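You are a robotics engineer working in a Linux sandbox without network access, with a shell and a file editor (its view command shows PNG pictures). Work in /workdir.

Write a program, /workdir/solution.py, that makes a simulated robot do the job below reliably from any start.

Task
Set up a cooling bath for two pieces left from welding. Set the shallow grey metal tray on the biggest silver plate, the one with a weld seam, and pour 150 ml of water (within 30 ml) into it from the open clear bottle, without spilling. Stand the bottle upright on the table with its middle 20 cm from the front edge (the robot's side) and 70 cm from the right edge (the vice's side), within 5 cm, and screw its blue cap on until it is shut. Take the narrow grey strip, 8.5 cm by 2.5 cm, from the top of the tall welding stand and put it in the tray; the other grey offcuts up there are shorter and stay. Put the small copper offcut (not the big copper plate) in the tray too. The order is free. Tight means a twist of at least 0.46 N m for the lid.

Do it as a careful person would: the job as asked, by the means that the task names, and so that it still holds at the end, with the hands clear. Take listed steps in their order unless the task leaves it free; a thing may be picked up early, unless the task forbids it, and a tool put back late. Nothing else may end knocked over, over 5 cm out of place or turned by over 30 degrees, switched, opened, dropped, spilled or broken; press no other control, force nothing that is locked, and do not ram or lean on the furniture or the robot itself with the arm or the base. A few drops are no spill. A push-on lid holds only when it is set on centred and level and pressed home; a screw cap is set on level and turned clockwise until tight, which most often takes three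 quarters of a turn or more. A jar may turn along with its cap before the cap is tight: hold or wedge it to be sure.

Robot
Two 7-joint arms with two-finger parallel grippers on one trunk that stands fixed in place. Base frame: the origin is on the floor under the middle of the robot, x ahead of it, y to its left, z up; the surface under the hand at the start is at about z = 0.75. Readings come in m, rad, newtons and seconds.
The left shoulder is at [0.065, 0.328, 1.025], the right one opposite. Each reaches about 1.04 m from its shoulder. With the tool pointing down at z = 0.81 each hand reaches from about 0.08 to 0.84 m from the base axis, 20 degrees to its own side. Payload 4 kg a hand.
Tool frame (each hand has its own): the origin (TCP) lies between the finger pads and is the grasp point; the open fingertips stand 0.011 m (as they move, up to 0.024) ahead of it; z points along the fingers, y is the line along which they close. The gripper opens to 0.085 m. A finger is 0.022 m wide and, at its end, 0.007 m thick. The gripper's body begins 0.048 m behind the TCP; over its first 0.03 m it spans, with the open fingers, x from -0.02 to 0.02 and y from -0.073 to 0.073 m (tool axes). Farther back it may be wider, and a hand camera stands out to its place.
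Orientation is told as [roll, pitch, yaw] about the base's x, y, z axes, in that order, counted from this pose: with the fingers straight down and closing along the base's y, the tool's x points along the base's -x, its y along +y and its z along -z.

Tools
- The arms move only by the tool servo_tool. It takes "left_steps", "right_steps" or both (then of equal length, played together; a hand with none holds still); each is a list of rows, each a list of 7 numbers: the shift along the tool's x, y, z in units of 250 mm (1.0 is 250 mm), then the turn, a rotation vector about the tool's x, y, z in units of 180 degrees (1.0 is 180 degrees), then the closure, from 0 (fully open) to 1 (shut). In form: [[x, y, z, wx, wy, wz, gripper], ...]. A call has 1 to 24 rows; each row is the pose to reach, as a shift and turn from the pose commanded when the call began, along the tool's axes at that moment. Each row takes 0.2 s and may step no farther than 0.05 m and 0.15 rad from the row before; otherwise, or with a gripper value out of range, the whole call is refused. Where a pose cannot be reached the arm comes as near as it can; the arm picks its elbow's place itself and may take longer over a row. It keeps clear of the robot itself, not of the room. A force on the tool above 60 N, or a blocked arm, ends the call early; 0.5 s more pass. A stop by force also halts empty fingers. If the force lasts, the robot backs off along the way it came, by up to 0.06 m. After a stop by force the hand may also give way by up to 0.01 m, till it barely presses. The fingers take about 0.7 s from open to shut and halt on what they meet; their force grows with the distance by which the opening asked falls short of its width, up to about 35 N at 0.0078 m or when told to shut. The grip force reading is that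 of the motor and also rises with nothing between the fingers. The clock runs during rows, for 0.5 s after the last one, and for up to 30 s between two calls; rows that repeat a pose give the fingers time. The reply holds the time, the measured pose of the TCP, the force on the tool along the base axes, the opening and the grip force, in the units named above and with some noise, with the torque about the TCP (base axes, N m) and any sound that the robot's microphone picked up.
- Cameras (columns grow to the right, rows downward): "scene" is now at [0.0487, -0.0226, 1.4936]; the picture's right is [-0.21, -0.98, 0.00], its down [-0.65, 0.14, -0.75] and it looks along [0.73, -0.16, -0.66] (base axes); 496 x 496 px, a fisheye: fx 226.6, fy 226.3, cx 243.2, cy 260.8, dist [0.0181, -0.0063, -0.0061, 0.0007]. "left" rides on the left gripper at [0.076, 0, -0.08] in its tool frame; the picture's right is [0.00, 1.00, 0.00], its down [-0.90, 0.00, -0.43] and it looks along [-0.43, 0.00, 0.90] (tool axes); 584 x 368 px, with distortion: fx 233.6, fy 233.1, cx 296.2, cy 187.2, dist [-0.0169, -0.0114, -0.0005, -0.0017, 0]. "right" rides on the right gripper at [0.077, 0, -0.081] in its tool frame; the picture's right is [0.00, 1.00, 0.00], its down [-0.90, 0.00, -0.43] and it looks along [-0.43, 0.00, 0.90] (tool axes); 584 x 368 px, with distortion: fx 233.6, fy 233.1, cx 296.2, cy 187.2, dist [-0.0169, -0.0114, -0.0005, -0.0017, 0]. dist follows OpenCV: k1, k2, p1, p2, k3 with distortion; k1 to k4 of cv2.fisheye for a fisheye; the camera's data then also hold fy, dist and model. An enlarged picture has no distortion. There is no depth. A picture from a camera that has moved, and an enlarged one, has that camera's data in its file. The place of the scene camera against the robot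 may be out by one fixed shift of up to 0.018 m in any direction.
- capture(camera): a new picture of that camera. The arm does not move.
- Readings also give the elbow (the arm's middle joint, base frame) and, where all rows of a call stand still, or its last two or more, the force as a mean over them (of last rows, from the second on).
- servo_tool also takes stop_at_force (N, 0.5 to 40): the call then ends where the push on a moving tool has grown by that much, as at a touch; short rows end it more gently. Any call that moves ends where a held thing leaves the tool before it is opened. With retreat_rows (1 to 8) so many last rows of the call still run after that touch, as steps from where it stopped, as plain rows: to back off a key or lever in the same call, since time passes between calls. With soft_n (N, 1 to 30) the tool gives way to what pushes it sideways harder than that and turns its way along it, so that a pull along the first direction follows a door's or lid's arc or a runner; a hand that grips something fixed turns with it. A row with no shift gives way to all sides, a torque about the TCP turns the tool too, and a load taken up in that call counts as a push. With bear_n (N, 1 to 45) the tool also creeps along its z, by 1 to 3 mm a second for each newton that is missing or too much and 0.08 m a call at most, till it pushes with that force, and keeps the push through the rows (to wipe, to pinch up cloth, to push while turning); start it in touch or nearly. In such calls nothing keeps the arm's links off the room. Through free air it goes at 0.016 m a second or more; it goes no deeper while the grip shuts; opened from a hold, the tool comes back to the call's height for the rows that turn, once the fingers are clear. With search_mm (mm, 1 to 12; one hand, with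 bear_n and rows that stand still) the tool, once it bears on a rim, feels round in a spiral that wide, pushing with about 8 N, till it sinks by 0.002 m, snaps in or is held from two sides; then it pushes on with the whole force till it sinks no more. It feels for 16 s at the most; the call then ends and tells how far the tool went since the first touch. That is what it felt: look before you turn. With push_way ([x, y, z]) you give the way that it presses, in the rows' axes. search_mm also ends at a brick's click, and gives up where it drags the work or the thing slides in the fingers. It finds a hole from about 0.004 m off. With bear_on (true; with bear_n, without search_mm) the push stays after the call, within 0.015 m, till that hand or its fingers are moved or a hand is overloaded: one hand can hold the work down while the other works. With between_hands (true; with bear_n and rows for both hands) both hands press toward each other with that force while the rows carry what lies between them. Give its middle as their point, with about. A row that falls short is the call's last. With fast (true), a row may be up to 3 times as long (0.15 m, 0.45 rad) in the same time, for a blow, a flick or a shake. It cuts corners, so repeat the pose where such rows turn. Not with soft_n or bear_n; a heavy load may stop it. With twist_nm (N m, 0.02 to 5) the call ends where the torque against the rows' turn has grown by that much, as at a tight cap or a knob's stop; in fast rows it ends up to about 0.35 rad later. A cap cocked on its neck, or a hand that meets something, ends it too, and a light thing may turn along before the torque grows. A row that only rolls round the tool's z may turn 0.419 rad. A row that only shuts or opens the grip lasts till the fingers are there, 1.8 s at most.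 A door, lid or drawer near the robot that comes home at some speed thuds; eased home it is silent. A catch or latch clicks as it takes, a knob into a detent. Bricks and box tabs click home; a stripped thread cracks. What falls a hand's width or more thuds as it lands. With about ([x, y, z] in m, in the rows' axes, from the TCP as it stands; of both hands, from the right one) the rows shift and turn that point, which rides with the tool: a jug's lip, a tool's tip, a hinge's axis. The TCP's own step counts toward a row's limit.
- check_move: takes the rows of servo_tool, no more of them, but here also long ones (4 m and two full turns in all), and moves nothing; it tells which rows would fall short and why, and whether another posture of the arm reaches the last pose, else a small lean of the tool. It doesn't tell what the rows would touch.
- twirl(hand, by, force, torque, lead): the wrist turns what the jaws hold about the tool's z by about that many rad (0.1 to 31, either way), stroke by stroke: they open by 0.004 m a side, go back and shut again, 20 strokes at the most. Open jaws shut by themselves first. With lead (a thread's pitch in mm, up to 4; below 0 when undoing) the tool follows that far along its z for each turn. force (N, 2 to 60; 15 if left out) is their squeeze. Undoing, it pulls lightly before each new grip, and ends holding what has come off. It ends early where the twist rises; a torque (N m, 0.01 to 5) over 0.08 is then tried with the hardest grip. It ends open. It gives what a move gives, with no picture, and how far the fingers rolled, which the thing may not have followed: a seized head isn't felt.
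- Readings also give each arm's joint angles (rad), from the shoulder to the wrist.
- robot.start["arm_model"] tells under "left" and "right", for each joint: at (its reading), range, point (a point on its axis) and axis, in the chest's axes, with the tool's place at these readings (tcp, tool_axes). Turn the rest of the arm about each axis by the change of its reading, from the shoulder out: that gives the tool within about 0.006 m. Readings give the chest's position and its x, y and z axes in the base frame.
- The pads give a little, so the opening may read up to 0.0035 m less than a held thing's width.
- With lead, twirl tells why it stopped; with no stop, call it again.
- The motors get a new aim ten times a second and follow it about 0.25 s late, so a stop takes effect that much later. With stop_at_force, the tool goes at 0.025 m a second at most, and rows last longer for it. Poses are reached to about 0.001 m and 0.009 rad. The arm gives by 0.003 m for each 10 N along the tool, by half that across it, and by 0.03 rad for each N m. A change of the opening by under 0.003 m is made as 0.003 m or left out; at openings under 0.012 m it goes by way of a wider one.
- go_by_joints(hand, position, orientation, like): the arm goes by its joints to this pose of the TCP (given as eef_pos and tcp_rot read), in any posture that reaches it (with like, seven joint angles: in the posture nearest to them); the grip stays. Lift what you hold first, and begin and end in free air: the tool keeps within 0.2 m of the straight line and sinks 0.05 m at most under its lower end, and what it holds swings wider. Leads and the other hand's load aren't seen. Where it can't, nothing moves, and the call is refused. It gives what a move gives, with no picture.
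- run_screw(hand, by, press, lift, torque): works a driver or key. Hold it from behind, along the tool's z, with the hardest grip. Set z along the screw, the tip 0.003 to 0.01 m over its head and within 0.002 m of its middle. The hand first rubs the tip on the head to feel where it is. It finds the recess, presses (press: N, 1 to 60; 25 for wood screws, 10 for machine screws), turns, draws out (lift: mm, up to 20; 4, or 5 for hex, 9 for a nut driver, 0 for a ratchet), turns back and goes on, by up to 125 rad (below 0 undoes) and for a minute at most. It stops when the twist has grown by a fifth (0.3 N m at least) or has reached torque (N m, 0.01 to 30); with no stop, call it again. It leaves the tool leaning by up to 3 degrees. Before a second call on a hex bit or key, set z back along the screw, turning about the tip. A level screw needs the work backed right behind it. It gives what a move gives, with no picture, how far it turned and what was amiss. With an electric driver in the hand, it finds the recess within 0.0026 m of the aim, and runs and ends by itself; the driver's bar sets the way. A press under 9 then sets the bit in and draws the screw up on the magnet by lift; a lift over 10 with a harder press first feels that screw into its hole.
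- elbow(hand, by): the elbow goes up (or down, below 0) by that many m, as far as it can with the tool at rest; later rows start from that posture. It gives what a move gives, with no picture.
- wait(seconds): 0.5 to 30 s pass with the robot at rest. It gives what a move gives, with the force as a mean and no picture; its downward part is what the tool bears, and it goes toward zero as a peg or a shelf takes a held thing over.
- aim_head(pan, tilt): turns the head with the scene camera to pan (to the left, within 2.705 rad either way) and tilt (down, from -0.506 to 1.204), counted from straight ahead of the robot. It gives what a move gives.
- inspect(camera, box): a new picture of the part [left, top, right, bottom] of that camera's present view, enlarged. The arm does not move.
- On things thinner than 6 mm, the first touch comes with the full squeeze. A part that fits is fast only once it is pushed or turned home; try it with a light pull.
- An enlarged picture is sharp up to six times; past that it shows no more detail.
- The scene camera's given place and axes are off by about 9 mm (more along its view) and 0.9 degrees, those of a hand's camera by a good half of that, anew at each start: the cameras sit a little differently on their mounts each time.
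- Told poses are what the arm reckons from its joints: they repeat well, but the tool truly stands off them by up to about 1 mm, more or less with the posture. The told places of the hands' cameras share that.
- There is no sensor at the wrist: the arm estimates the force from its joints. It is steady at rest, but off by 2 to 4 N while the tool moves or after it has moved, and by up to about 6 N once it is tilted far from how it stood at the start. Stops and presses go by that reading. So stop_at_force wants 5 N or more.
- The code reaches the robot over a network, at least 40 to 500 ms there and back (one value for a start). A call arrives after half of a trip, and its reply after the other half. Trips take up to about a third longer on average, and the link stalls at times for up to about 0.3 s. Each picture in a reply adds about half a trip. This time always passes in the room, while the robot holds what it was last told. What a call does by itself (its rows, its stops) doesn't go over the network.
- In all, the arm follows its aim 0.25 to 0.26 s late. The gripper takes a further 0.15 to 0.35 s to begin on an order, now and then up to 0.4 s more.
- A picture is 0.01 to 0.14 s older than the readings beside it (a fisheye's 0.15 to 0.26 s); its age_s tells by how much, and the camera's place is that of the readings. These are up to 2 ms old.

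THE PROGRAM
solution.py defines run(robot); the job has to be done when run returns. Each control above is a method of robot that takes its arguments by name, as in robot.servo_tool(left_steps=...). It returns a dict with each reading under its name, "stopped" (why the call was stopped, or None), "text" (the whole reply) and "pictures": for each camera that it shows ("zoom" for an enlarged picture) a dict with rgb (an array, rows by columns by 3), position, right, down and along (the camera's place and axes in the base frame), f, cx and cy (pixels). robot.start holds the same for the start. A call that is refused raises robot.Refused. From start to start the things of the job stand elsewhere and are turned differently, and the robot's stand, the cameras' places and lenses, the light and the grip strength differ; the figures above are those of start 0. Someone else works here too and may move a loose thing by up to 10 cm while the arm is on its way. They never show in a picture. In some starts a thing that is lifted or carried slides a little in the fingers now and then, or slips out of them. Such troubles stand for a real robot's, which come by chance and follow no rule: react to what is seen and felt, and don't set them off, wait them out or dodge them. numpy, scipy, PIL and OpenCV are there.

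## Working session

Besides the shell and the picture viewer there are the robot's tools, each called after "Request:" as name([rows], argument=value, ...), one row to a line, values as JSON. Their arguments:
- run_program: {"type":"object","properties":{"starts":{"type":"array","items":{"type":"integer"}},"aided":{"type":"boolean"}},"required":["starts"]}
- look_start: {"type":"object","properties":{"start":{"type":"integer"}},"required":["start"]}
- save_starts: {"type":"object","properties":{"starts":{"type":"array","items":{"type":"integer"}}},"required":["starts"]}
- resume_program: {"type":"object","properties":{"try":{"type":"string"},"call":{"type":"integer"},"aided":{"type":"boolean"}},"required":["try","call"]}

Start 0 reads:
clock: 0.0
left_eef_pos: [0.3733, 0.3365, 1.1292]
left_tcp_rot: [0.002, 0.0, -0.002]
left_force: [0.0, 0.0, 0.0]
left_moment: [0.0, 0.0, 0.0]
left_grip_width: 0.0851
left_grasp_force: 0.0
left_joint angles: [1.923, -0.606, 1.145, 1.62, 0.557, 1.768, 2.405]
left_elbow: [0.1501, 0.547, 1.374]
right_eef_pos: [0.3739, -0.3354, 1.1292]
right_tcp_rot: [0.0, -0.002, 0.0]
right_force: [0.0, 0.0, 0.0]
right_moment: [0.0, 0.0, 0.0]
right_grip_width: 0.0851
right_grasp_force: 0.0
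right_joint angles: [-1.881, -0.316, -1.393, 1.569, -0.312, 1.627, -2.662]
right_elbow: [0.092, -0.196, 1.423]
chest position: [-0.0, 0.0, 1.0245]
chest axes: [[1.0, 0.0, 0.0], [0.0, 1.0, 0.0], [0.0, 0.0, 1.0]]
head pan, tilt: [-0.213, 0.723]
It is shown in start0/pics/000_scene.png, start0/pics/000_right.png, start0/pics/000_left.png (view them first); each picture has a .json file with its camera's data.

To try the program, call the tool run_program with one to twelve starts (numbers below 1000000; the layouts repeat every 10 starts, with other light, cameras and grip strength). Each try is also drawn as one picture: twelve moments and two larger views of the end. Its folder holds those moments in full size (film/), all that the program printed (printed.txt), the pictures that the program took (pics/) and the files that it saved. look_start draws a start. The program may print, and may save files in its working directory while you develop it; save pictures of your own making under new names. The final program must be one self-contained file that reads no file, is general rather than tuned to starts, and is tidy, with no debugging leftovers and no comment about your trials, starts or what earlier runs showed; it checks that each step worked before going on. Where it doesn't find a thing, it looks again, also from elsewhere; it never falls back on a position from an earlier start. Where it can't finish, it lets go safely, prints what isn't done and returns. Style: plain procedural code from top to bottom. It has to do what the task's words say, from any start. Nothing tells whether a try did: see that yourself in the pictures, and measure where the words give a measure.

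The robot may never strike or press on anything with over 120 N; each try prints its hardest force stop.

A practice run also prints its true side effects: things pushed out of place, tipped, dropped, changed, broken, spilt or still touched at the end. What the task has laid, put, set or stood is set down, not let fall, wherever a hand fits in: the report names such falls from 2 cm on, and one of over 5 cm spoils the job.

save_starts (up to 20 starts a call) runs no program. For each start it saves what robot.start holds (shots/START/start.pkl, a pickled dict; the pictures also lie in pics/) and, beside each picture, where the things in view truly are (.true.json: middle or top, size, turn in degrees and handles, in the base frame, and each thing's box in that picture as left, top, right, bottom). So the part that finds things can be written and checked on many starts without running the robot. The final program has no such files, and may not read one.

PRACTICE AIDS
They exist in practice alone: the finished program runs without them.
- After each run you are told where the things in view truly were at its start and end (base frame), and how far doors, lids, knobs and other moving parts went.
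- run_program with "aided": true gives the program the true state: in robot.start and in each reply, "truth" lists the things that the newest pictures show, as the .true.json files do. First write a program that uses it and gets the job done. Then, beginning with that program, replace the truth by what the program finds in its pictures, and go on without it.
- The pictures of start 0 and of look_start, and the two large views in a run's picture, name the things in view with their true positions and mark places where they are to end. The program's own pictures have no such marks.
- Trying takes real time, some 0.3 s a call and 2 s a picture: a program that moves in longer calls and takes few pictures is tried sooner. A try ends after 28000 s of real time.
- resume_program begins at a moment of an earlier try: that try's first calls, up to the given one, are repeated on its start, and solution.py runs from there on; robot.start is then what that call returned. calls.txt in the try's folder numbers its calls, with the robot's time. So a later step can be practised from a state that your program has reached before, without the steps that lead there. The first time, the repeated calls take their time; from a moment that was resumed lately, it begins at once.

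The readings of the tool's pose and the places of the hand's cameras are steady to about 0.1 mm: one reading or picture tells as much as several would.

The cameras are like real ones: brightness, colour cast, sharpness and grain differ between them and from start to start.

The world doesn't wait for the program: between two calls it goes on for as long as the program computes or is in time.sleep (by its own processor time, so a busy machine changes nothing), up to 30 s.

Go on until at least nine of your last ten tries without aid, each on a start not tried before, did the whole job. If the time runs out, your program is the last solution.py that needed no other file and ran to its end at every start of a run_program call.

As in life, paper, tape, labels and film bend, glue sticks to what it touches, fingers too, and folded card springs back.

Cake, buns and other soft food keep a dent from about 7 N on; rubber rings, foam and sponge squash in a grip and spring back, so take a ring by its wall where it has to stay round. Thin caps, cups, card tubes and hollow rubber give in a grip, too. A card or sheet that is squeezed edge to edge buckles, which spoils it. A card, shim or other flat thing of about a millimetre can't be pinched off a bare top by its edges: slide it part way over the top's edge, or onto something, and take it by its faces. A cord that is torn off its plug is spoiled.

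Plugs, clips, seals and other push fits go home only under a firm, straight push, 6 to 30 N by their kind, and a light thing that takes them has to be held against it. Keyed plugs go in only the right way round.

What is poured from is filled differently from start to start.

```bash
cd /workdir; ls -laR . | head -50; cat start0/pics/*.json; nproc; python3 -c "import cv2, scipy, numpy; print(cv2.__version__, scipy.__version__, numpy.__version__)"; pip list 2>/dev/null
```

```text
.:
total 16
drwxr-xr-x  4 agent agent 4096 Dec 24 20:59 .
drwxr-xr-x 22 root  root  4096 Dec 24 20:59 ..
drwxr-xr-x  2 agent agent 4096 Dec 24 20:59 pics
drwxr-xr-x  3 agent agent 4096 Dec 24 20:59 start0

./pics:
total 8
drwxr-xr-x 2 agent agent 4096 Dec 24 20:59 .
drwxr-xr-x 4 agent agent 4096 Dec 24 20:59 ..

./start0:
total 12
drwxr-xr-x 3 agent agent 4096 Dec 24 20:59 .
drwxr-xr-x 4 agent agent 4096 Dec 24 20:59 ..
drwxr-xr-x 2 agent agent 4096 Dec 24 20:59 pics

./start0/pics:
total 1012
drwxr-xr-x 2 agent agent   4096 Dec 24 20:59 .
drwxr-xr-x 3 agent agent   4096 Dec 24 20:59 ..
-rw-r--r-- 1 agent agent    274 Jan  1  1970 000_left.json
-rw-r--r-- 1 agent agent 304615 Jan  1  1970 000_left.png
-rw-r--r-- 1 agent agent    277 Jan  1  1970 000_right.json
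-rw-r--r-- 1 agent agent 346151 Jan  1  1970 000_right.png
-rw-r--r-- 1 agent agent    275 Jan  1  1970 000_scene.json
-rw-r--r-- 1 agent agent 357509 Jan  1  1970 000_scene.png
{"position": [0.2968, 0.3367, 1.2092], "right": [0.0013, 1.0, 0.0013], "down": [0.9033, -0.0017, 0.429], "along": [0.429, 0.0007, -0.9033], "f": 233.6, "cx": 296.2, "cy": 187.2, "fy": 233.1, "dist": [-0.0169, -0.0114, -0.0005, -0.0017, 0], "model": "radial", "age_s": 0.107}{"position": [0.2957, -0.3339, 1.2112], "right": [-0.0006, 1.0, 0.0001], "down": [0.9023, 0.0005, 0.4311], "along": [0.4311, 0.0004, -0.9023], "f": 233.6, "cx": 296.2, "cy": 187.2, "fy": 233.1, "dist": [-0.0169, -0.0114, -0.0005, -0.0017, 0], "model": "radial", "age_s": 0.115}{"position": [0.0487, -0.0226, 1.4936], "right": [-0.2115, -0.9774, 0.0], "down": [-0.6466, 0.14, -0.7499], "along": [0.7329, -0.1586, -0.6616], "f": 226.6, "cx": 243.2, "cy": 260.8, "fy": 226.3, "dist": [0.0181, -0.0063, -0.0061, 0.0007], "model": "fisheye", "age_s": 0.195}2
4.12.0 1.16.1 2.3.5
```

View /workdir/start0/pics/000_scene.png

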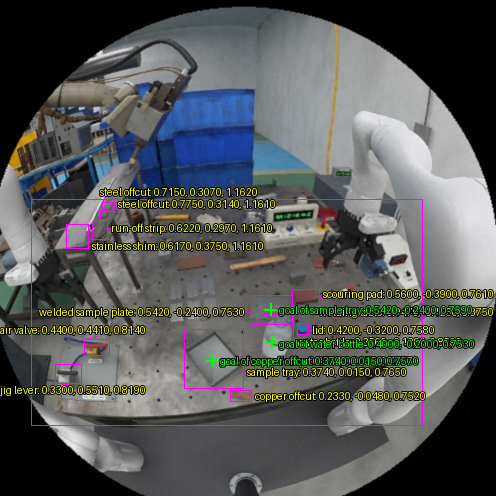

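View /workdir/start0/pics/000_right.png

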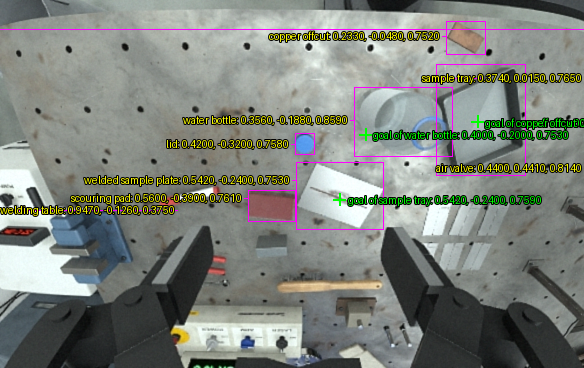

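View /workdir/start0/pics/000_left.png

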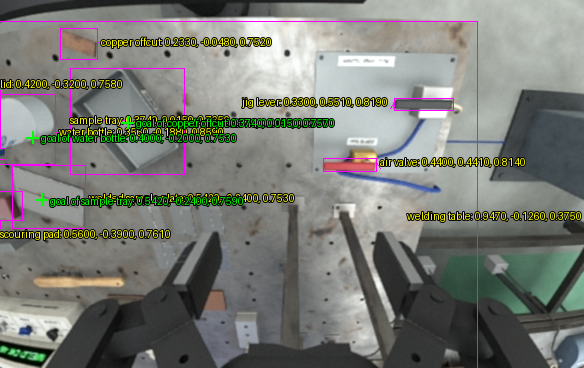

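Request:
save_starts(starts=[0,1,2,3,4,5,6,7,8,9,10,11,12,13,14,15,16,17,18,19])

```text
shots/0: start.pkl, pics/000_scene.true.json, pics/000_right.true.json, pics/000_left.true.json
shots/1: start.pkl, pics/000_scene.true.json, pics/000_right.true.json, pics/000_left.true.json
shots/2: start.pkl, pics/000_scene.true.json, pics/000_right.true.json, pics/000_left.true.json
shots/3: start.pkl, pics/000_scene.true.json, pics/000_right.true.json, pics/000_left.true.json
shots/4: start.pkl, pics/000_scene.true.json, pics/000_right.true.json, pics/000_left.true.json
shots/5: start.pkl, pics/000_scene.true.json, pics/000_right.true.json, pics/000_left.true.json
shots/6: start.pkl, pics/000_scene.true.json, pics/000_right.true.json, pics/000_left.true.json
shots/7: start.pkl, pics/000_scene.true.json, pics/000_right.true.json, pics/000_left.true.json
shots/8: start.pkl, pics/000_scene.true.json, pics/000_right.true.json, pics/000_left.true.json
shots/9: start.pkl, pics/000_scene.true.json, pics/000_right.true.json, pics/000_left.true.json
shots/10: start.pkl, pics/000_scene.true.json, pics/000_right.true.json, pics/000_left.true.json
shots/11: start.pkl, pics/000_scene.true.json, pics/000_right.true.json, pics/000_left.true.json
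shots/12: start.pkl, pics/000_scene.true.json, pics/000_right.true.json, pics/000_left.true.json
shots/13: start.pkl, pics/000_scene.true.json, pics/000_right.true.json, pics/000_left.true.json
shots/14: start.pkl, pics/000_scene.true.json, pics/000_right.true.json, pics/000_left.true.json
shots/15: start.pkl, pics/000_scene.true.json, pics/000_right.true.json, pics/000_left.true.json
shots/16: start.pkl, pics/000_scene.true.json, pics/000_right.true.json, pics/000_left.true.json
shots/17: start.pkl, pics/000_scene.true.json, pics/000_right.true.json, pics/000_left.true.json
shots/18: start.pkl, pics/000_scene.true.json, pics/000_right.true.json, pics/000_left.true.json
shots/19: start.pkl, pics/000_scene.true.json, pics/000_right.true.json, pics/000_left.true.json
```

```bash
cd /workdir; ls -R shots/0; cat shots/0/pics/000_scene.true.json; echo; python3 -c "
import pickle
s=pickle.load(open('shots/0/start.pkl','rb'))
for k,v in s.items():
    if k=='pictures':
        for c,p in v.items(): print(c,{a:(b if a!='rgb' else b.shape) for a,b in p.items()})
    else: print(k,':',v)
"
```

```text
shots/0:
pics
start.pkl

shots/0/pics:
000_left.json
000_left.png
000_left.true.json
000_right.json
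000_right.png
000_right.true.json
000_scene.json
000_scene.png
000_scene.true.json
{"time_s": 0.0, "things": [{"name": "sample tray", "centre": [0.374, 0.015, 0.765], "size": [0.16, 0.13, 0.03], "yaw": -153.0, "tilt": 0, "foot_top_z": [0.75, 0.78], "box": [184, 329, 243, 388]}, {"name": "welded sample plate", "centre": [0.542, -0.24, 0.753], "size": [0.16, 0.11, 0.006], "yaw": -111.0, "tilt": 0, "foot_top_z": [0.75, 0.756], "box": [251, 295, 292, 324]}, {"name": "water bottle", "centre": [0.356, -0.188, 0.859], "size": [0.08, 0.08, 0.218], "yaw": 102.0, "tilt": 0, "foot_top_z": [0.75, 0.968], "box": [261, 314, 293, 363]}, {"name": "welding table", "centre": [0.947, -0.126, 0.375], "size": [1.547, 1.493, 0.75], "yaw": -90.0, "tilt": 0, "foot_top_z": [0.0, 0.75], "box": [31, 199, 422, 425]}, {"name": "run-off strip", "centre": [0.622, 0.297, 1.161], "size": [0.026, 0.085, 0.002], "yaw": -90.0, "tilt": 0, "foot_top_z": [1.16, 1.162], "box": [92, 221, 107, 239]}, {"name": "copper offcut", "centre": [0.233, -0.048, 0.752], "size": [0.026, 0.06, 0.004], "yaw": -21.0, "tilt": 0, "foot_top_z": [0.75, 0.754], "box": [230, 390, 251, 401]}, {"name": "stainless shim", "centre": [0.617, 0.375, 1.161], "size": [0.064, 0.105, 0.002], "yaw": -76.0, "tilt": 0, "foot_top_z": [1.16, 1.161], "box": [66, 224, 88, 248]}, {"name": "air valve", "centre": [0.44, 0.441, 0.814], "handles": [[0.44, 0.41, 0.817]], "moves": "turns", "axis": [0.0, 0.0, -1.0], "pivot": [0.44, 0.47, 0.79], "now": 0.0, "shut_open": [0.0, 90.0], "box": [84, 339, 109, 355]}, {"name": "steel offcut", "centre": [0.715, 0.307, 1.162], "size": [0.024, 0.04, 0.004], "yaw": -86.0, "tilt": 0, "foot_top_z": [1.16, 1.164], "box": [100, 210, 109, 219]}, {"name": "lid", "centre": [0.42, -0.32, 0.758], "size": [0.038, 0.038, 0.016], "yaw":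 -90.0, "tilt": 0, "foot_top_z": [0.75, 0.766], "box": [297, 323, 308, 334]}, {"name": "jig lever", "centre": [0.33, 0.551, 0.819], "handles": [[0.33, 0.52, 0.822]], "moves": "turns", "axis": [0.0, 0.0, -1.0], "pivot": [0.33, 0.58, 0.795], "now": 0.0, "shut_open": [0.0, 90.0], "box": [55, 364, 81, 383]}, {"name": "steel offcut", "centre": [0.775, 0.314, 1.161], "size": [0.036, 0.05, 0.003], "yaw": -88.0, "tilt": 0, "foot_top_z": [1.16, 1.163], "box": [102, 202, 114, 211]}, {"name": "scouring pad", "centre": [0.56, -0.39, 0.761], "corners": [[0.593, -0.345, 0.76], [0.537, -0.339, 0.76], [0.527, -0.435, 0.76], [0.583, -0.441, 0.762]], "top_z": 0.772, "box": [292, 289, 319, 305]}]}
stopped : None
text : clock: 0.0
left_eef_pos: [0.3733, 0.3365, 1.1292]
left_tcp_rot: [0.002, 0.0, -0.002]
left_force: [0.0, 0.0, 0.0]
left_moment: [0.0, 0.0, 0.0]
left_grip_width: 0.0851
left_grasp_force: 0.0
left_joint angles: [1.923, -0.606, 1.145, 1.62, 0.557, 1.768, 2.405]
left_elbow: [0.1501, 0.547, 1.374]
right_eef_pos: [0.3739, -0.3354, 1.1292]
right_tcp_rot: [0.0, -0.002, 0.0]
right_force: [0.0, 0.0, 0.0]
right_moment: [0.0, 0.0, 0.0]
right_grip_width: 0.0851
right_grasp_force: 0.0
right_joint angles: [-1.881, -0.316, -1.393, 1.569, -0.312, 1.627, -2.662]
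right_elbow: [0.092, -0.196, 1.423]
chest position: [-0.0, 0.0, 1.0245]
chest axes: [[1.0, 0.0, 0.0], [0.0, 1.0, 0.0], [0.0, 0.0, 1.0]]
head pan, tilt: [-0.213, 0.723]
clock : 0.0
left_eef_pos : [0.3733, 0.3365, 1.1292]
left_tcp_rot : [0.002, 0.0, -0.002]
left_force : [0.0, 0.0, 0.0]
left_moment : [0.0, 0.0, 0.0]
left_grip_width : 0.0851
left_grasp_force : 0.0
left_joint angles : [1.923, -0.606, 1.145, 1.62, 0.557, 1.768, 2.405]
left_elbow : [0.1501, 0.547, 1.374]
right_eef_pos : [0.3739, -0.3354, 1.1292]
right_tcp_rot : [0.0, -0.002, 0.0]
right_force : [0.0, 0.0, 0.0]
right_moment : [0.0, 0.0, 0.0]
right_grip_width : 0.0851
right_grasp_force : 0.0
right_joint angles : [-1.881, -0.316, -1.393, 1.569, -0.312, 1.627, -2.662]
right_elbow : [0.092, -0.196, 1.423]
chest position : [-0.0, 0.0, 1.0245]
chest axes : [[1.0, 0.0, 0.0], [0.0, 1.0, 0.0], [0.0, 0.0, 1.0]]
head pan, tilt : [-0.213, 0.723]
scene {'position': array([ 0.0487, -0.0226,  1.4936]), 'right': array([-0.2115, -0.9774,  0.    ]), 'down': array([-0.6466,  0.14  , -0.7499]), 'along': array([ 0.7329, -0.1586, -0.6616]), 'f': 226.6, 'cx': 243.2, 'cy': 260.8, 'fy': 226.3, 'dist': array([ 0.0181, -0.0063, -0.0061,  0.0007]), 'model': 'fisheye', 'age_s': 0.195, 'rgb': (496, 496, 3)}
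right {'position': array([ 0.2957, -0.3339,  1.2112]), 'right': array([-6.e-04,  1.e+00,  1.e-04]), 'down': array([9.023e-01, 5.000e-04, 4.311e-01]), 'along': array([ 4.311e-01,  4.000e-04, -9.023e-01]), 'f': 233.6, 'cx': 296.2, 'cy': 187.2, 'fy': 233.1, 'dist': array([-0.0169, -0.0114, -0.0005, -0.0017,  0.    ]), 'model': 'radial', 'age_s': 0.115, 'rgb': (368, 584, 3)}
left {'position': array([0.2968, 0.3367, 1.2092]), 'right': array([0.0013, 1.    , 0.0013]), 'down': array([ 0.9033, -0.0017,  0.429 ]), 'along': array([ 4.290e-01,  7.000e-04, -9.033e-01]), 'f': 233.6, 'cx': 296.2, 'cy': 187.2, 'fy': 233.1, 'dist': array([-0.0169, -0.0114, -0.0005, -0.0017,  0.    ]), 'model': 'radial', 'age_s': 0.107, 'rgb': (368, 584, 3)}
arm_model : {'left': {'at': [1.92423, -0.60528, 1.14424, 1.62036, 0.55693, 1.76802, 2.40506], 'range': [[-3.05433, 3.05433], [-2.19911, 2.19911], [-3.05433, 3.05433], [0.03491, 2.53073], [-3.05433, 3.05433], [-2.04204, 2.04204], [-3.05433, 3.05433]], 'point': [[0.06, 0.33, -0.1284], [0.065, 0.3281, 0.0], [0.1125, 0.4383, 0.173], [0.1498, 0.547, 0.3493], [0.2969, 0.4059, 0.3931], [0.3737, 0.3359, 0.4137], [0.3734, 0.336, 0.2462]], 'axis': [[0.0, 0.0, -1.0], [0.9382, -0.3461, 0.0], [0.1969, 0.5339, 0.8223], [0.6472, 0.5592, -0.5181], [0.7257, -0.6599, 0.1944], [0.6727, 0.7399, 0.0006], [-0.0008, 0.0015, -1.0]], 'slides': [False, False, False, False, False, False, False], 'tcp': [0.3733, 0.3362, 0.1042], 'tool_axes': [[-1.0, 0.0014, 0.0008], [0.0014, 1.0, 0.0015], [-0.0008, 0.0015, -1.0]]}, 'right': {'at': [-1.88181, -0.3166, -1.3933, 1.56818, -0.31276, 1.62682, -2.66215], 'range': [[-3.05433, 3.05433], [-2.19911, 2.19911], [-3.05433, 3.05433], [0.03491, 2.53073], [-3.05433, 3.05433], [-2.04204, 2.04204], [-3.05433, 3.05433]], 'point': [[0.06, -0.33, -0.1284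], [0.0549, -0.3284, 0.0], [0.0689, -0.264, 0.1999], [0.0918, -0.1963, 0.3979], [0.2794, -0.2869, 0.4079], [0.3733, -0.3355, 0.414], [0.3737, -0.3354, 0.2465]], 'axis': [[0.0, 0.0, 1.0], [0.952, -0.306, 0.0], [-0.0953, -0.2965, -0.9503], [0.4544, 0.8364, -0.3065], [-0.8859, 0.4602, -0.0575], [0.461, 0.8874, 0.0007], [-0.0017, 0.0001, 1.0]], 'slides': [False, False, False, False, False, False, False], 'tcp': [0.3739, -0.3354, 0.1045], 'tool_axes': [[-1.0, -0.0003, -0.0017], [-0.0003, 1.0, -0.0001], [0.0017, -0.0001, -1.0]]}}
```

```bash
cd /workdir; cat > /tmp/tab.py <<'E'
import json,glob
for s in range(20):
    T={}
    for c in ['scene','right','left']:
        for t in json.load(open(f'shots/{s}/pics/000_{c}.true.json'))['things']:
            T[(t['name'],tuple(t['centre']))]=t
    print('== ',s)
    for k in sorted(T):
        t=T[k]
        print('   ',t['name'],t['centre'],t.get('size'),t.get('yaw'))
E
python3 /tmp/tab.py | head -180
python3 - <<'E'
from PIL import Image
import numpy as np
for c,n in (('scene',4),('right',3),('left',3)):
    ims=[Image.open(f'/workdir/shots/{s}/pics/000_{c}.png') for s in range(12)]
    w,h=ims[0].size
    M=Image.new('RGB',(w*n,h*(12//n)))
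    for i,im in enumerate(ims): M.paste(im,((i%n)*w,(i//n)*h))
    M.save(f'/tmp/m_{c}.png')
E
```

```text
==  0
    air valve [0.44, 0.441, 0.814] None None
    copper offcut [0.233, -0.048, 0.752] [0.026, 0.06, 0.004] -21.0
    jig lever [0.33, 0.551, 0.819] None None
    lid [0.42, -0.32, 0.758] [0.038, 0.038, 0.016] -90.0
    run-off strip [0.622, 0.297, 1.161] [0.026, 0.085, 0.002] -90.0
    sample tray [0.374, 0.015, 0.765] [0.16, 0.13, 0.03] -153.0
    scouring pad [0.56, -0.39, 0.761] None None
    stainless shim [0.617, 0.375, 1.161] [0.064, 0.105, 0.002] -76.0
    steel offcut [0.715, 0.307, 1.162] [0.024, 0.04, 0.004] -86.0
    steel offcut [0.775, 0.314, 1.161] [0.036, 0.05, 0.003] -88.0
    water bottle [0.356, -0.188, 0.859] [0.08, 0.08, 0.218] 102.0
    welded sample plate [0.542, -0.24, 0.753] [0.16, 0.11, 0.006] -111.0
    welding table [0.947, -0.126, 0.375] [1.547, 1.493, 0.75] -90.0
==  1
    air valve [0.49, 0.441, 0.814] None None
    copper offcut [0.282, -0.067, 0.752] [0.026, 0.06, 0.004] -12.0
    jig lever [0.38, 0.551, 0.819] None None
    lid [0.47, -0.32, 0.758] [0.038, 0.038, 0.016] -90.0
    run-off strip [0.672, 0.297, 1.161] [0.026, 0.085, 0.002] -90.0
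    sample tray [0.331, 0.083, 0.765] [0.16, 0.13, 0.03] 64.0
    scouring pad [0.61, -0.39, 0.761] None None
    stainless shim [0.667, 0.375, 1.161] [0.064, 0.105, 0.002] -76.0
    steel offcut [0.765, 0.307, 1.162] [0.024, 0.04, 0.004] -86.0
    water bottle [0.39, -0.207, 0.859] [0.08, 0.08, 0.218] -127.0
    welded sample plate [0.695, -0.24, 0.753] [0.16, 0.11, 0.006] 89.0
    welding table [0.997, -0.126, 0.375] [1.547, 1.493, 0.75] -90.0
==  2
    air valve [0.44, 0.491, 0.814] None None
    copper offcut [0.319, -0.071, 0.752] [0.026, 0.06, 0.004] -34.0
    jig lever [0.33, 0.601, 0.819] None None
    lid [0.42, -0.27, 0.758] [0.038, 0.038, 0.016] -90.0
    marker pen [0.54, -0.52, 0.759] [0.135, 0.02, 0.018] -75.0
    run-off strip [0.622, 0.347, 1.161] [0.026, 0.085, 0.002] -90.0
    sample tray [0.373, 0.271, 0.765] [0.16, 0.13, 0.03] 2.0
    scouring pad [0.56, -0.34, 0.761] None None
    stainless shim [0.617, 0.425, 1.161] [0.064, 0.105, 0.002] -76.0
    steel offcut [0.715, 0.357, 1.162] [0.024, 0.04, 0.004] -86.0
    steel offcut [0.775, 0.364, 1.161] [0.036, 0.05, 0.003] -88.0
    water bottle [0.344, 0.033, 0.859] [0.08, 0.08, 0.218] 4.0
    welded sample plate [0.564, -0.179, 0.753] [0.16, 0.11, 0.006] -3.0
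    welding table [0.947, -0.076, 0.375] [1.547, 1.493, 0.75] -90.0
==  3
    air valve [0.44, 0.391, 0.814] None None
    copper offcut [0.428, 0.072, 0.752] [0.026, 0.06, 0.004] 59.0
    jig lever [0.33, 0.501, 0.819] None None
    lid [0.42, -0.37, 0.758] [0.038, 0.038, 0.016] -90.0
    run-off strip [0.622, 0.247, 1.161] [0.026, 0.085, 0.002] -90.0
    sample tray [0.284, 0.214, 0.765] [0.16, 0.13, 0.03] -165.0
    scouring pad [0.56, -0.44, 0.761] None None
    stainless shim [0.617, 0.325, 1.161] [0.064, 0.105, 0.002] -76.0
    steel offcut [0.715, 0.257, 1.162] [0.024, 0.04, 0.004] -86.0
    steel offcut [0.775, 0.264, 1.161] [0.036, 0.05, 0.003] -88.0
    water bottle [0.408, -0.153, 0.859] [0.08, 0.08, 0.218] 16.0
    welded sample plate [0.649, -0.229, 0.753] [0.16, 0.11, 0.006] 155.0
    welding table [0.947, -0.176, 0.375] [1.547, 1.493, 0.75] -90.0
==  4
    air valve [0.44, 0.441, 0.814] None None
    copper offcut [0.357, -0.322, 0.752] [0.026, 0.06, 0.004] 9.0
    jig lever [0.33, 0.551, 0.819] None None
    lid [0.42, -0.32, 0.758] [0.038, 0.038, 0.016] -90.0
    run-off strip [0.622, 0.297, 1.161] [0.026, 0.085, 0.002] -90.0
    sample tray [0.271, 0.131, 0.765] [0.16, 0.13, 0.03] 52.0
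    scouring pad [0.56, -0.39, 0.761] None None
    stainless shim [0.617, 0.375, 1.161] [0.064, 0.105, 0.002] -76.0
    steel offcut [0.715, 0.307, 1.162] [0.024, 0.04, 0.004] -86.0
    steel offcut [0.775, 0.314, 1.161] [0.036, 0.05, 0.003] -88.0
    water bottle [0.243, -0.073, 0.859] [0.08, 0.08, 0.218] 21.0
    welded sample plate [0.673, -0.181, 0.753] [0.16, 0.11, 0.006] 100.0
    welding table [0.947, -0.126, 0.375] [1.547, 1.493, 0.75] -90.0
==  5
    air valve [0.44, 0.391, 0.814] None None
    copper offcut [0.231, -0.152, 0.752] [0.026, 0.06, 0.004] 24.0
    jig lever [0.33, 0.501, 0.819] None None
    lid [0.42, -0.37, 0.758] [0.038, 0.038, 0.016] -90.0
    run-off strip [0.622, 0.247, 1.161] [0.026, 0.085, 0.002] -90.0
    sample tray [0.287, 0.083, 0.765] [0.16, 0.13, 0.03] 152.0
    scouring pad [0.56, -0.44, 0.761] None None
    stainless shim [0.617, 0.325, 1.161] [0.064, 0.105, 0.002] -76.0
    steel offcut [0.715, 0.257, 1.162] [0.024, 0.04, 0.004] -86.0
    steel offcut [0.775, 0.264, 1.161] [0.036, 0.05, 0.003] -88.0
    water bottle [0.459, -0.098, 0.859] [0.08, 0.08, 0.218] -99.0
    welded sample plate [0.652, -0.192, 0.753] [0.16, 0.11, 0.006] 84.0
    welding table [0.947, -0.176, 0.375] [1.547, 1.493, 0.75] -90.0
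==  6
    air valve [0.44, 0.491, 0.814] None None
    copper offcut [0.263, -0.108, 0.752] [0.026, 0.06, 0.004] -178.0
    jig lever [0.33, 0.601, 0.819] None None
    lid [0.42, -0.27, 0.758] [0.038, 0.038, 0.016] -90.0
    marker pen [0.54, -0.52, 0.759] [0.135, 0.02, 0.018] -75.0
    run-off strip [0.622, 0.347, 1.161] [0.026, 0.085, 0.002] -90.0
    sample tray [0.425, 0.283, 0.765] [0.16, 0.13, 0.03] 17.0
    scouring pad [0.56, -0.34, 0.761] None None
    stainless shim [0.617, 0.425, 1.161] [0.064, 0.105, 0.002] -76.0
    steel offcut [0.715, 0.357, 1.162] [0.024, 0.04, 0.004] -86.0
    steel offcut [0.775, 0.364, 1.161] [0.036, 0.05, 0.003] -88.0
    water bottle [0.452, -0.023, 0.859] [0.08, 0.08, 0.218] 168.0
    welded sample plate [0.651, -0.136, 0.753] [0.16, 0.11, 0.006] 83.0
    welding table [0.947, -0.076, 0.375] [1.547, 1.493, 0.75] -90.0
==  7
    air valve [0.49, 0.441, 0.814] None None
    copper offcut [0.276, -0.237, 0.752] [0.026, 0.06, 0.004] -54.0
    jig lever [0.38, 0.551, 0.819] None None
    lid [0.47, -0.32, 0.758] [0.038, 0.038, 0.016] -90.0
    run-off strip [0.672, 0.297, 1.161] [0.026, 0.085, 0.002] -90.0
    sample tray [0.39, 0.253, 0.765] [0.16, 0.13, 0.03] -31.0
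    scouring pad [0.61, -0.39, 0.761] None None
    stainless shim [0.667, 0.375, 1.161] [0.064, 0.105, 0.002] -76.0
    steel offcut [0.765, 0.307, 1.162] [0.024, 0.04, 0.004] -86.0
    water bottle [0.442, -0.023, 0.859] [0.08, 0.08, 0.218] -8.0
    welded sample plate [0.609, -0.144, 0.753] [0.16, 0.11, 0.006] 29.0
    welding table [0.997, -0.126, 0.375] [1.547, 1.493, 0.75] -90.0
==  8
    air valve [0.44, 0.491, 0.814] None None
    copper offcut [0.227, -0.166, 0.752] [0.026, 0.06, 0.004] -142.0
    jig lever [0.33, 0.601, 0.819] None None
    lid [0.42, -0.27, 0.758] [0.038, 0.038, 0.016] -90.0
    marker pen [0.54, -0.52, 0.759] [0.135, 0.02, 0.018] -75.0
    run-off strip [0.622, 0.347, 1.161] [0.026, 0.085, 0.002] -90.0
    sample tray [0.316, 0.179, 0.765] [0.16, 0.13, 0.03] 126.0
    scouring pad [0.56, -0.34, 0.761] None None
    stainless shim [0.617, 0.425, 1.161] [0.064, 0.105, 0.002] -76.0
    steel offcut [0.715, 0.357, 1.162] [0.024, 0.04, 0.004] -86.0
    steel offcut [0.775, 0.364, 1.161] [0.036, 0.05, 0.003] -88.0
    water bottle [0.265, -0.069, 0.859] [0.08, 0.08, 0.218] -24.0
    welded sample plate [0.529, -0.193, 0.753] [0.16, 0.11, 0.006] -89.0
    welding table [0.947, -0.076, 0.375] [1.547, 1.493, 0.75] -90.0
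==  9
    air valve [0.49, 0.441, 0.814] None None
    copper offcut [0.308, -0.143, 0.752] [0.026, 0.06, 0.004] -90.0
    jig lever [0.38, 0.551, 0.819] None None
    lid [0.47, -0.32, 0.758] [0.038, 0.038, 0.016] -90.0
    run-off strip [0.672, 0.297, 1.161] [0.026, 0.085, 0.002] -90.0
    sample tray [0.34, 0.175, 0.765] [0.16, 0.13, 0.03] 133.0
    scouring pad [0.61, -0.39, 0.761] None None
    stainless shim [0.667, 0.375, 1.161] [0.064, 0.105, 0.002] -76.0
    steel offcut [0.765, 0.307, 1.162] [0.024, 0.04, 0.004] -86.0
    water bottle [0.452, -0.018, 0.859] [0.08, 0.08, 0.218] -56.0
    welded sample plate [0.663, -0.213, 0.753] [0.16, 0.11, 0.006] -173.0
    welding table [0.997, -0.126, 0.375] [1.547, 1.493, 0.75] -90.0
==  10
    air valve [0.44, 0.441, 0.814] None None
    copper offcut [0.233, -0.048, 0.752] [0.026, 0.06, 0.004] -21.0
    jig lever [0.33, 0.551, 0.819] None None
    lid [0.42, -0.32, 0.758] [0.038, 0.038, 0.016] -90.0
    run-off strip [0.622, 0.297, 1.161] [0.026, 0.085, 0.002] -90.0
    sample tray [0.374, 0.015, 0.765] [0.16, 0.13, 0.03] -153.0
    scouring pad [0.56, -0.39, 0.761] None None
    stainless shim [0.617, 0.375, 1.161] [0.064, 0.105, 0.002] -76.0
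    steel offcut [0.715, 0.307, 1.162] [0.024, 0.04, 0.004] -86.0
    steel offcut [0.775, 0.314, 1.161] [0.036, 0.05, 0.003] -88.0
    water bottle [0.356, -0.188, 0.859] [0.08, 0.08, 0.218] 102.0
    welded sample plate [0.542, -0.24, 0.753] [0.16, 0.11, 0.006] -111.0
    welding table [0.947, -0.126, 0.375] [1.547, 1.493, 0.75] -90.0
==  11
    air valve [0.49, 0.441, 0.814] None None
    copper offcut [0.282, -0.067, 0.752] [0.026, 0.06, 0.004] -12.0
    jig lever [0.38, 0.551, 0.819] None None
    lid [0.47, -0.32, 0.758] [0.038, 0.038, 0.016] -90.0
    run-off strip [0.672, 0.297, 1.161] [0.026, 0.085, 0.002] -90.0
    sample tray [0.331, 0.083, 0.765] [0.16, 0.13, 0.03] 64.0
    scouring pad [0.61, -0.39, 0.761] None None
    stainless shim [0.667, 0.375, 1.161] [0.064, 0.105, 0.002] -76.0
    steel offcut [0.765, 0.307, 1.162] [0.024, 0.04, 0.004] -86.0
    water bottle [0.39, -0.207, 0.859] [0.08, 0.08, 0.218] -127.0
    welded sample plate [0.695, -0.24, 0.753] [0.16, 0.11, 0.006] 89.0
    welding table [0.997, -0.126, 0.375] [1.547, 1.493, 0.75] -90.0
==  12
    air valve [0.44, 0.491, 0.814] None None
    copper offcut [0.319, -0.071, 0.752] [0.026, 0.06, 0.004] -34.0
    jig lever [0.33, 0.601, 0.819] None None
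    lid [0.42, -0.27, 0.758] [0.038, 0.038, 0.016] -90.0
    marker pen [0.54, -0.52, 0.759] [0.135, 0.02, 0.018] -75.0
    run-off strip [0.622, 0.347, 1.161] [0.026, 0.085, 0.002] -90.0
    sample tray [0.373, 0.271, 0.765] [0.16, 0.13, 0.03] 2.0
    scouring pad [0.56, -0.34, 0.761] None None
    stainless shim [0.617, 0.425, 1.161] [0.064, 0.105, 0.002] -76.0
    steel offcut [0.715, 0.357, 1.162] [0.024, 0.04, 0.004] -86.0
    steel offcut [0.775, 0.364, 1.161] [0.036, 0.05, 0.003] -88.0
    water bottle [0.344, 0.033, 0.859] [0.08, 0.08, 0.218] 4.0
```

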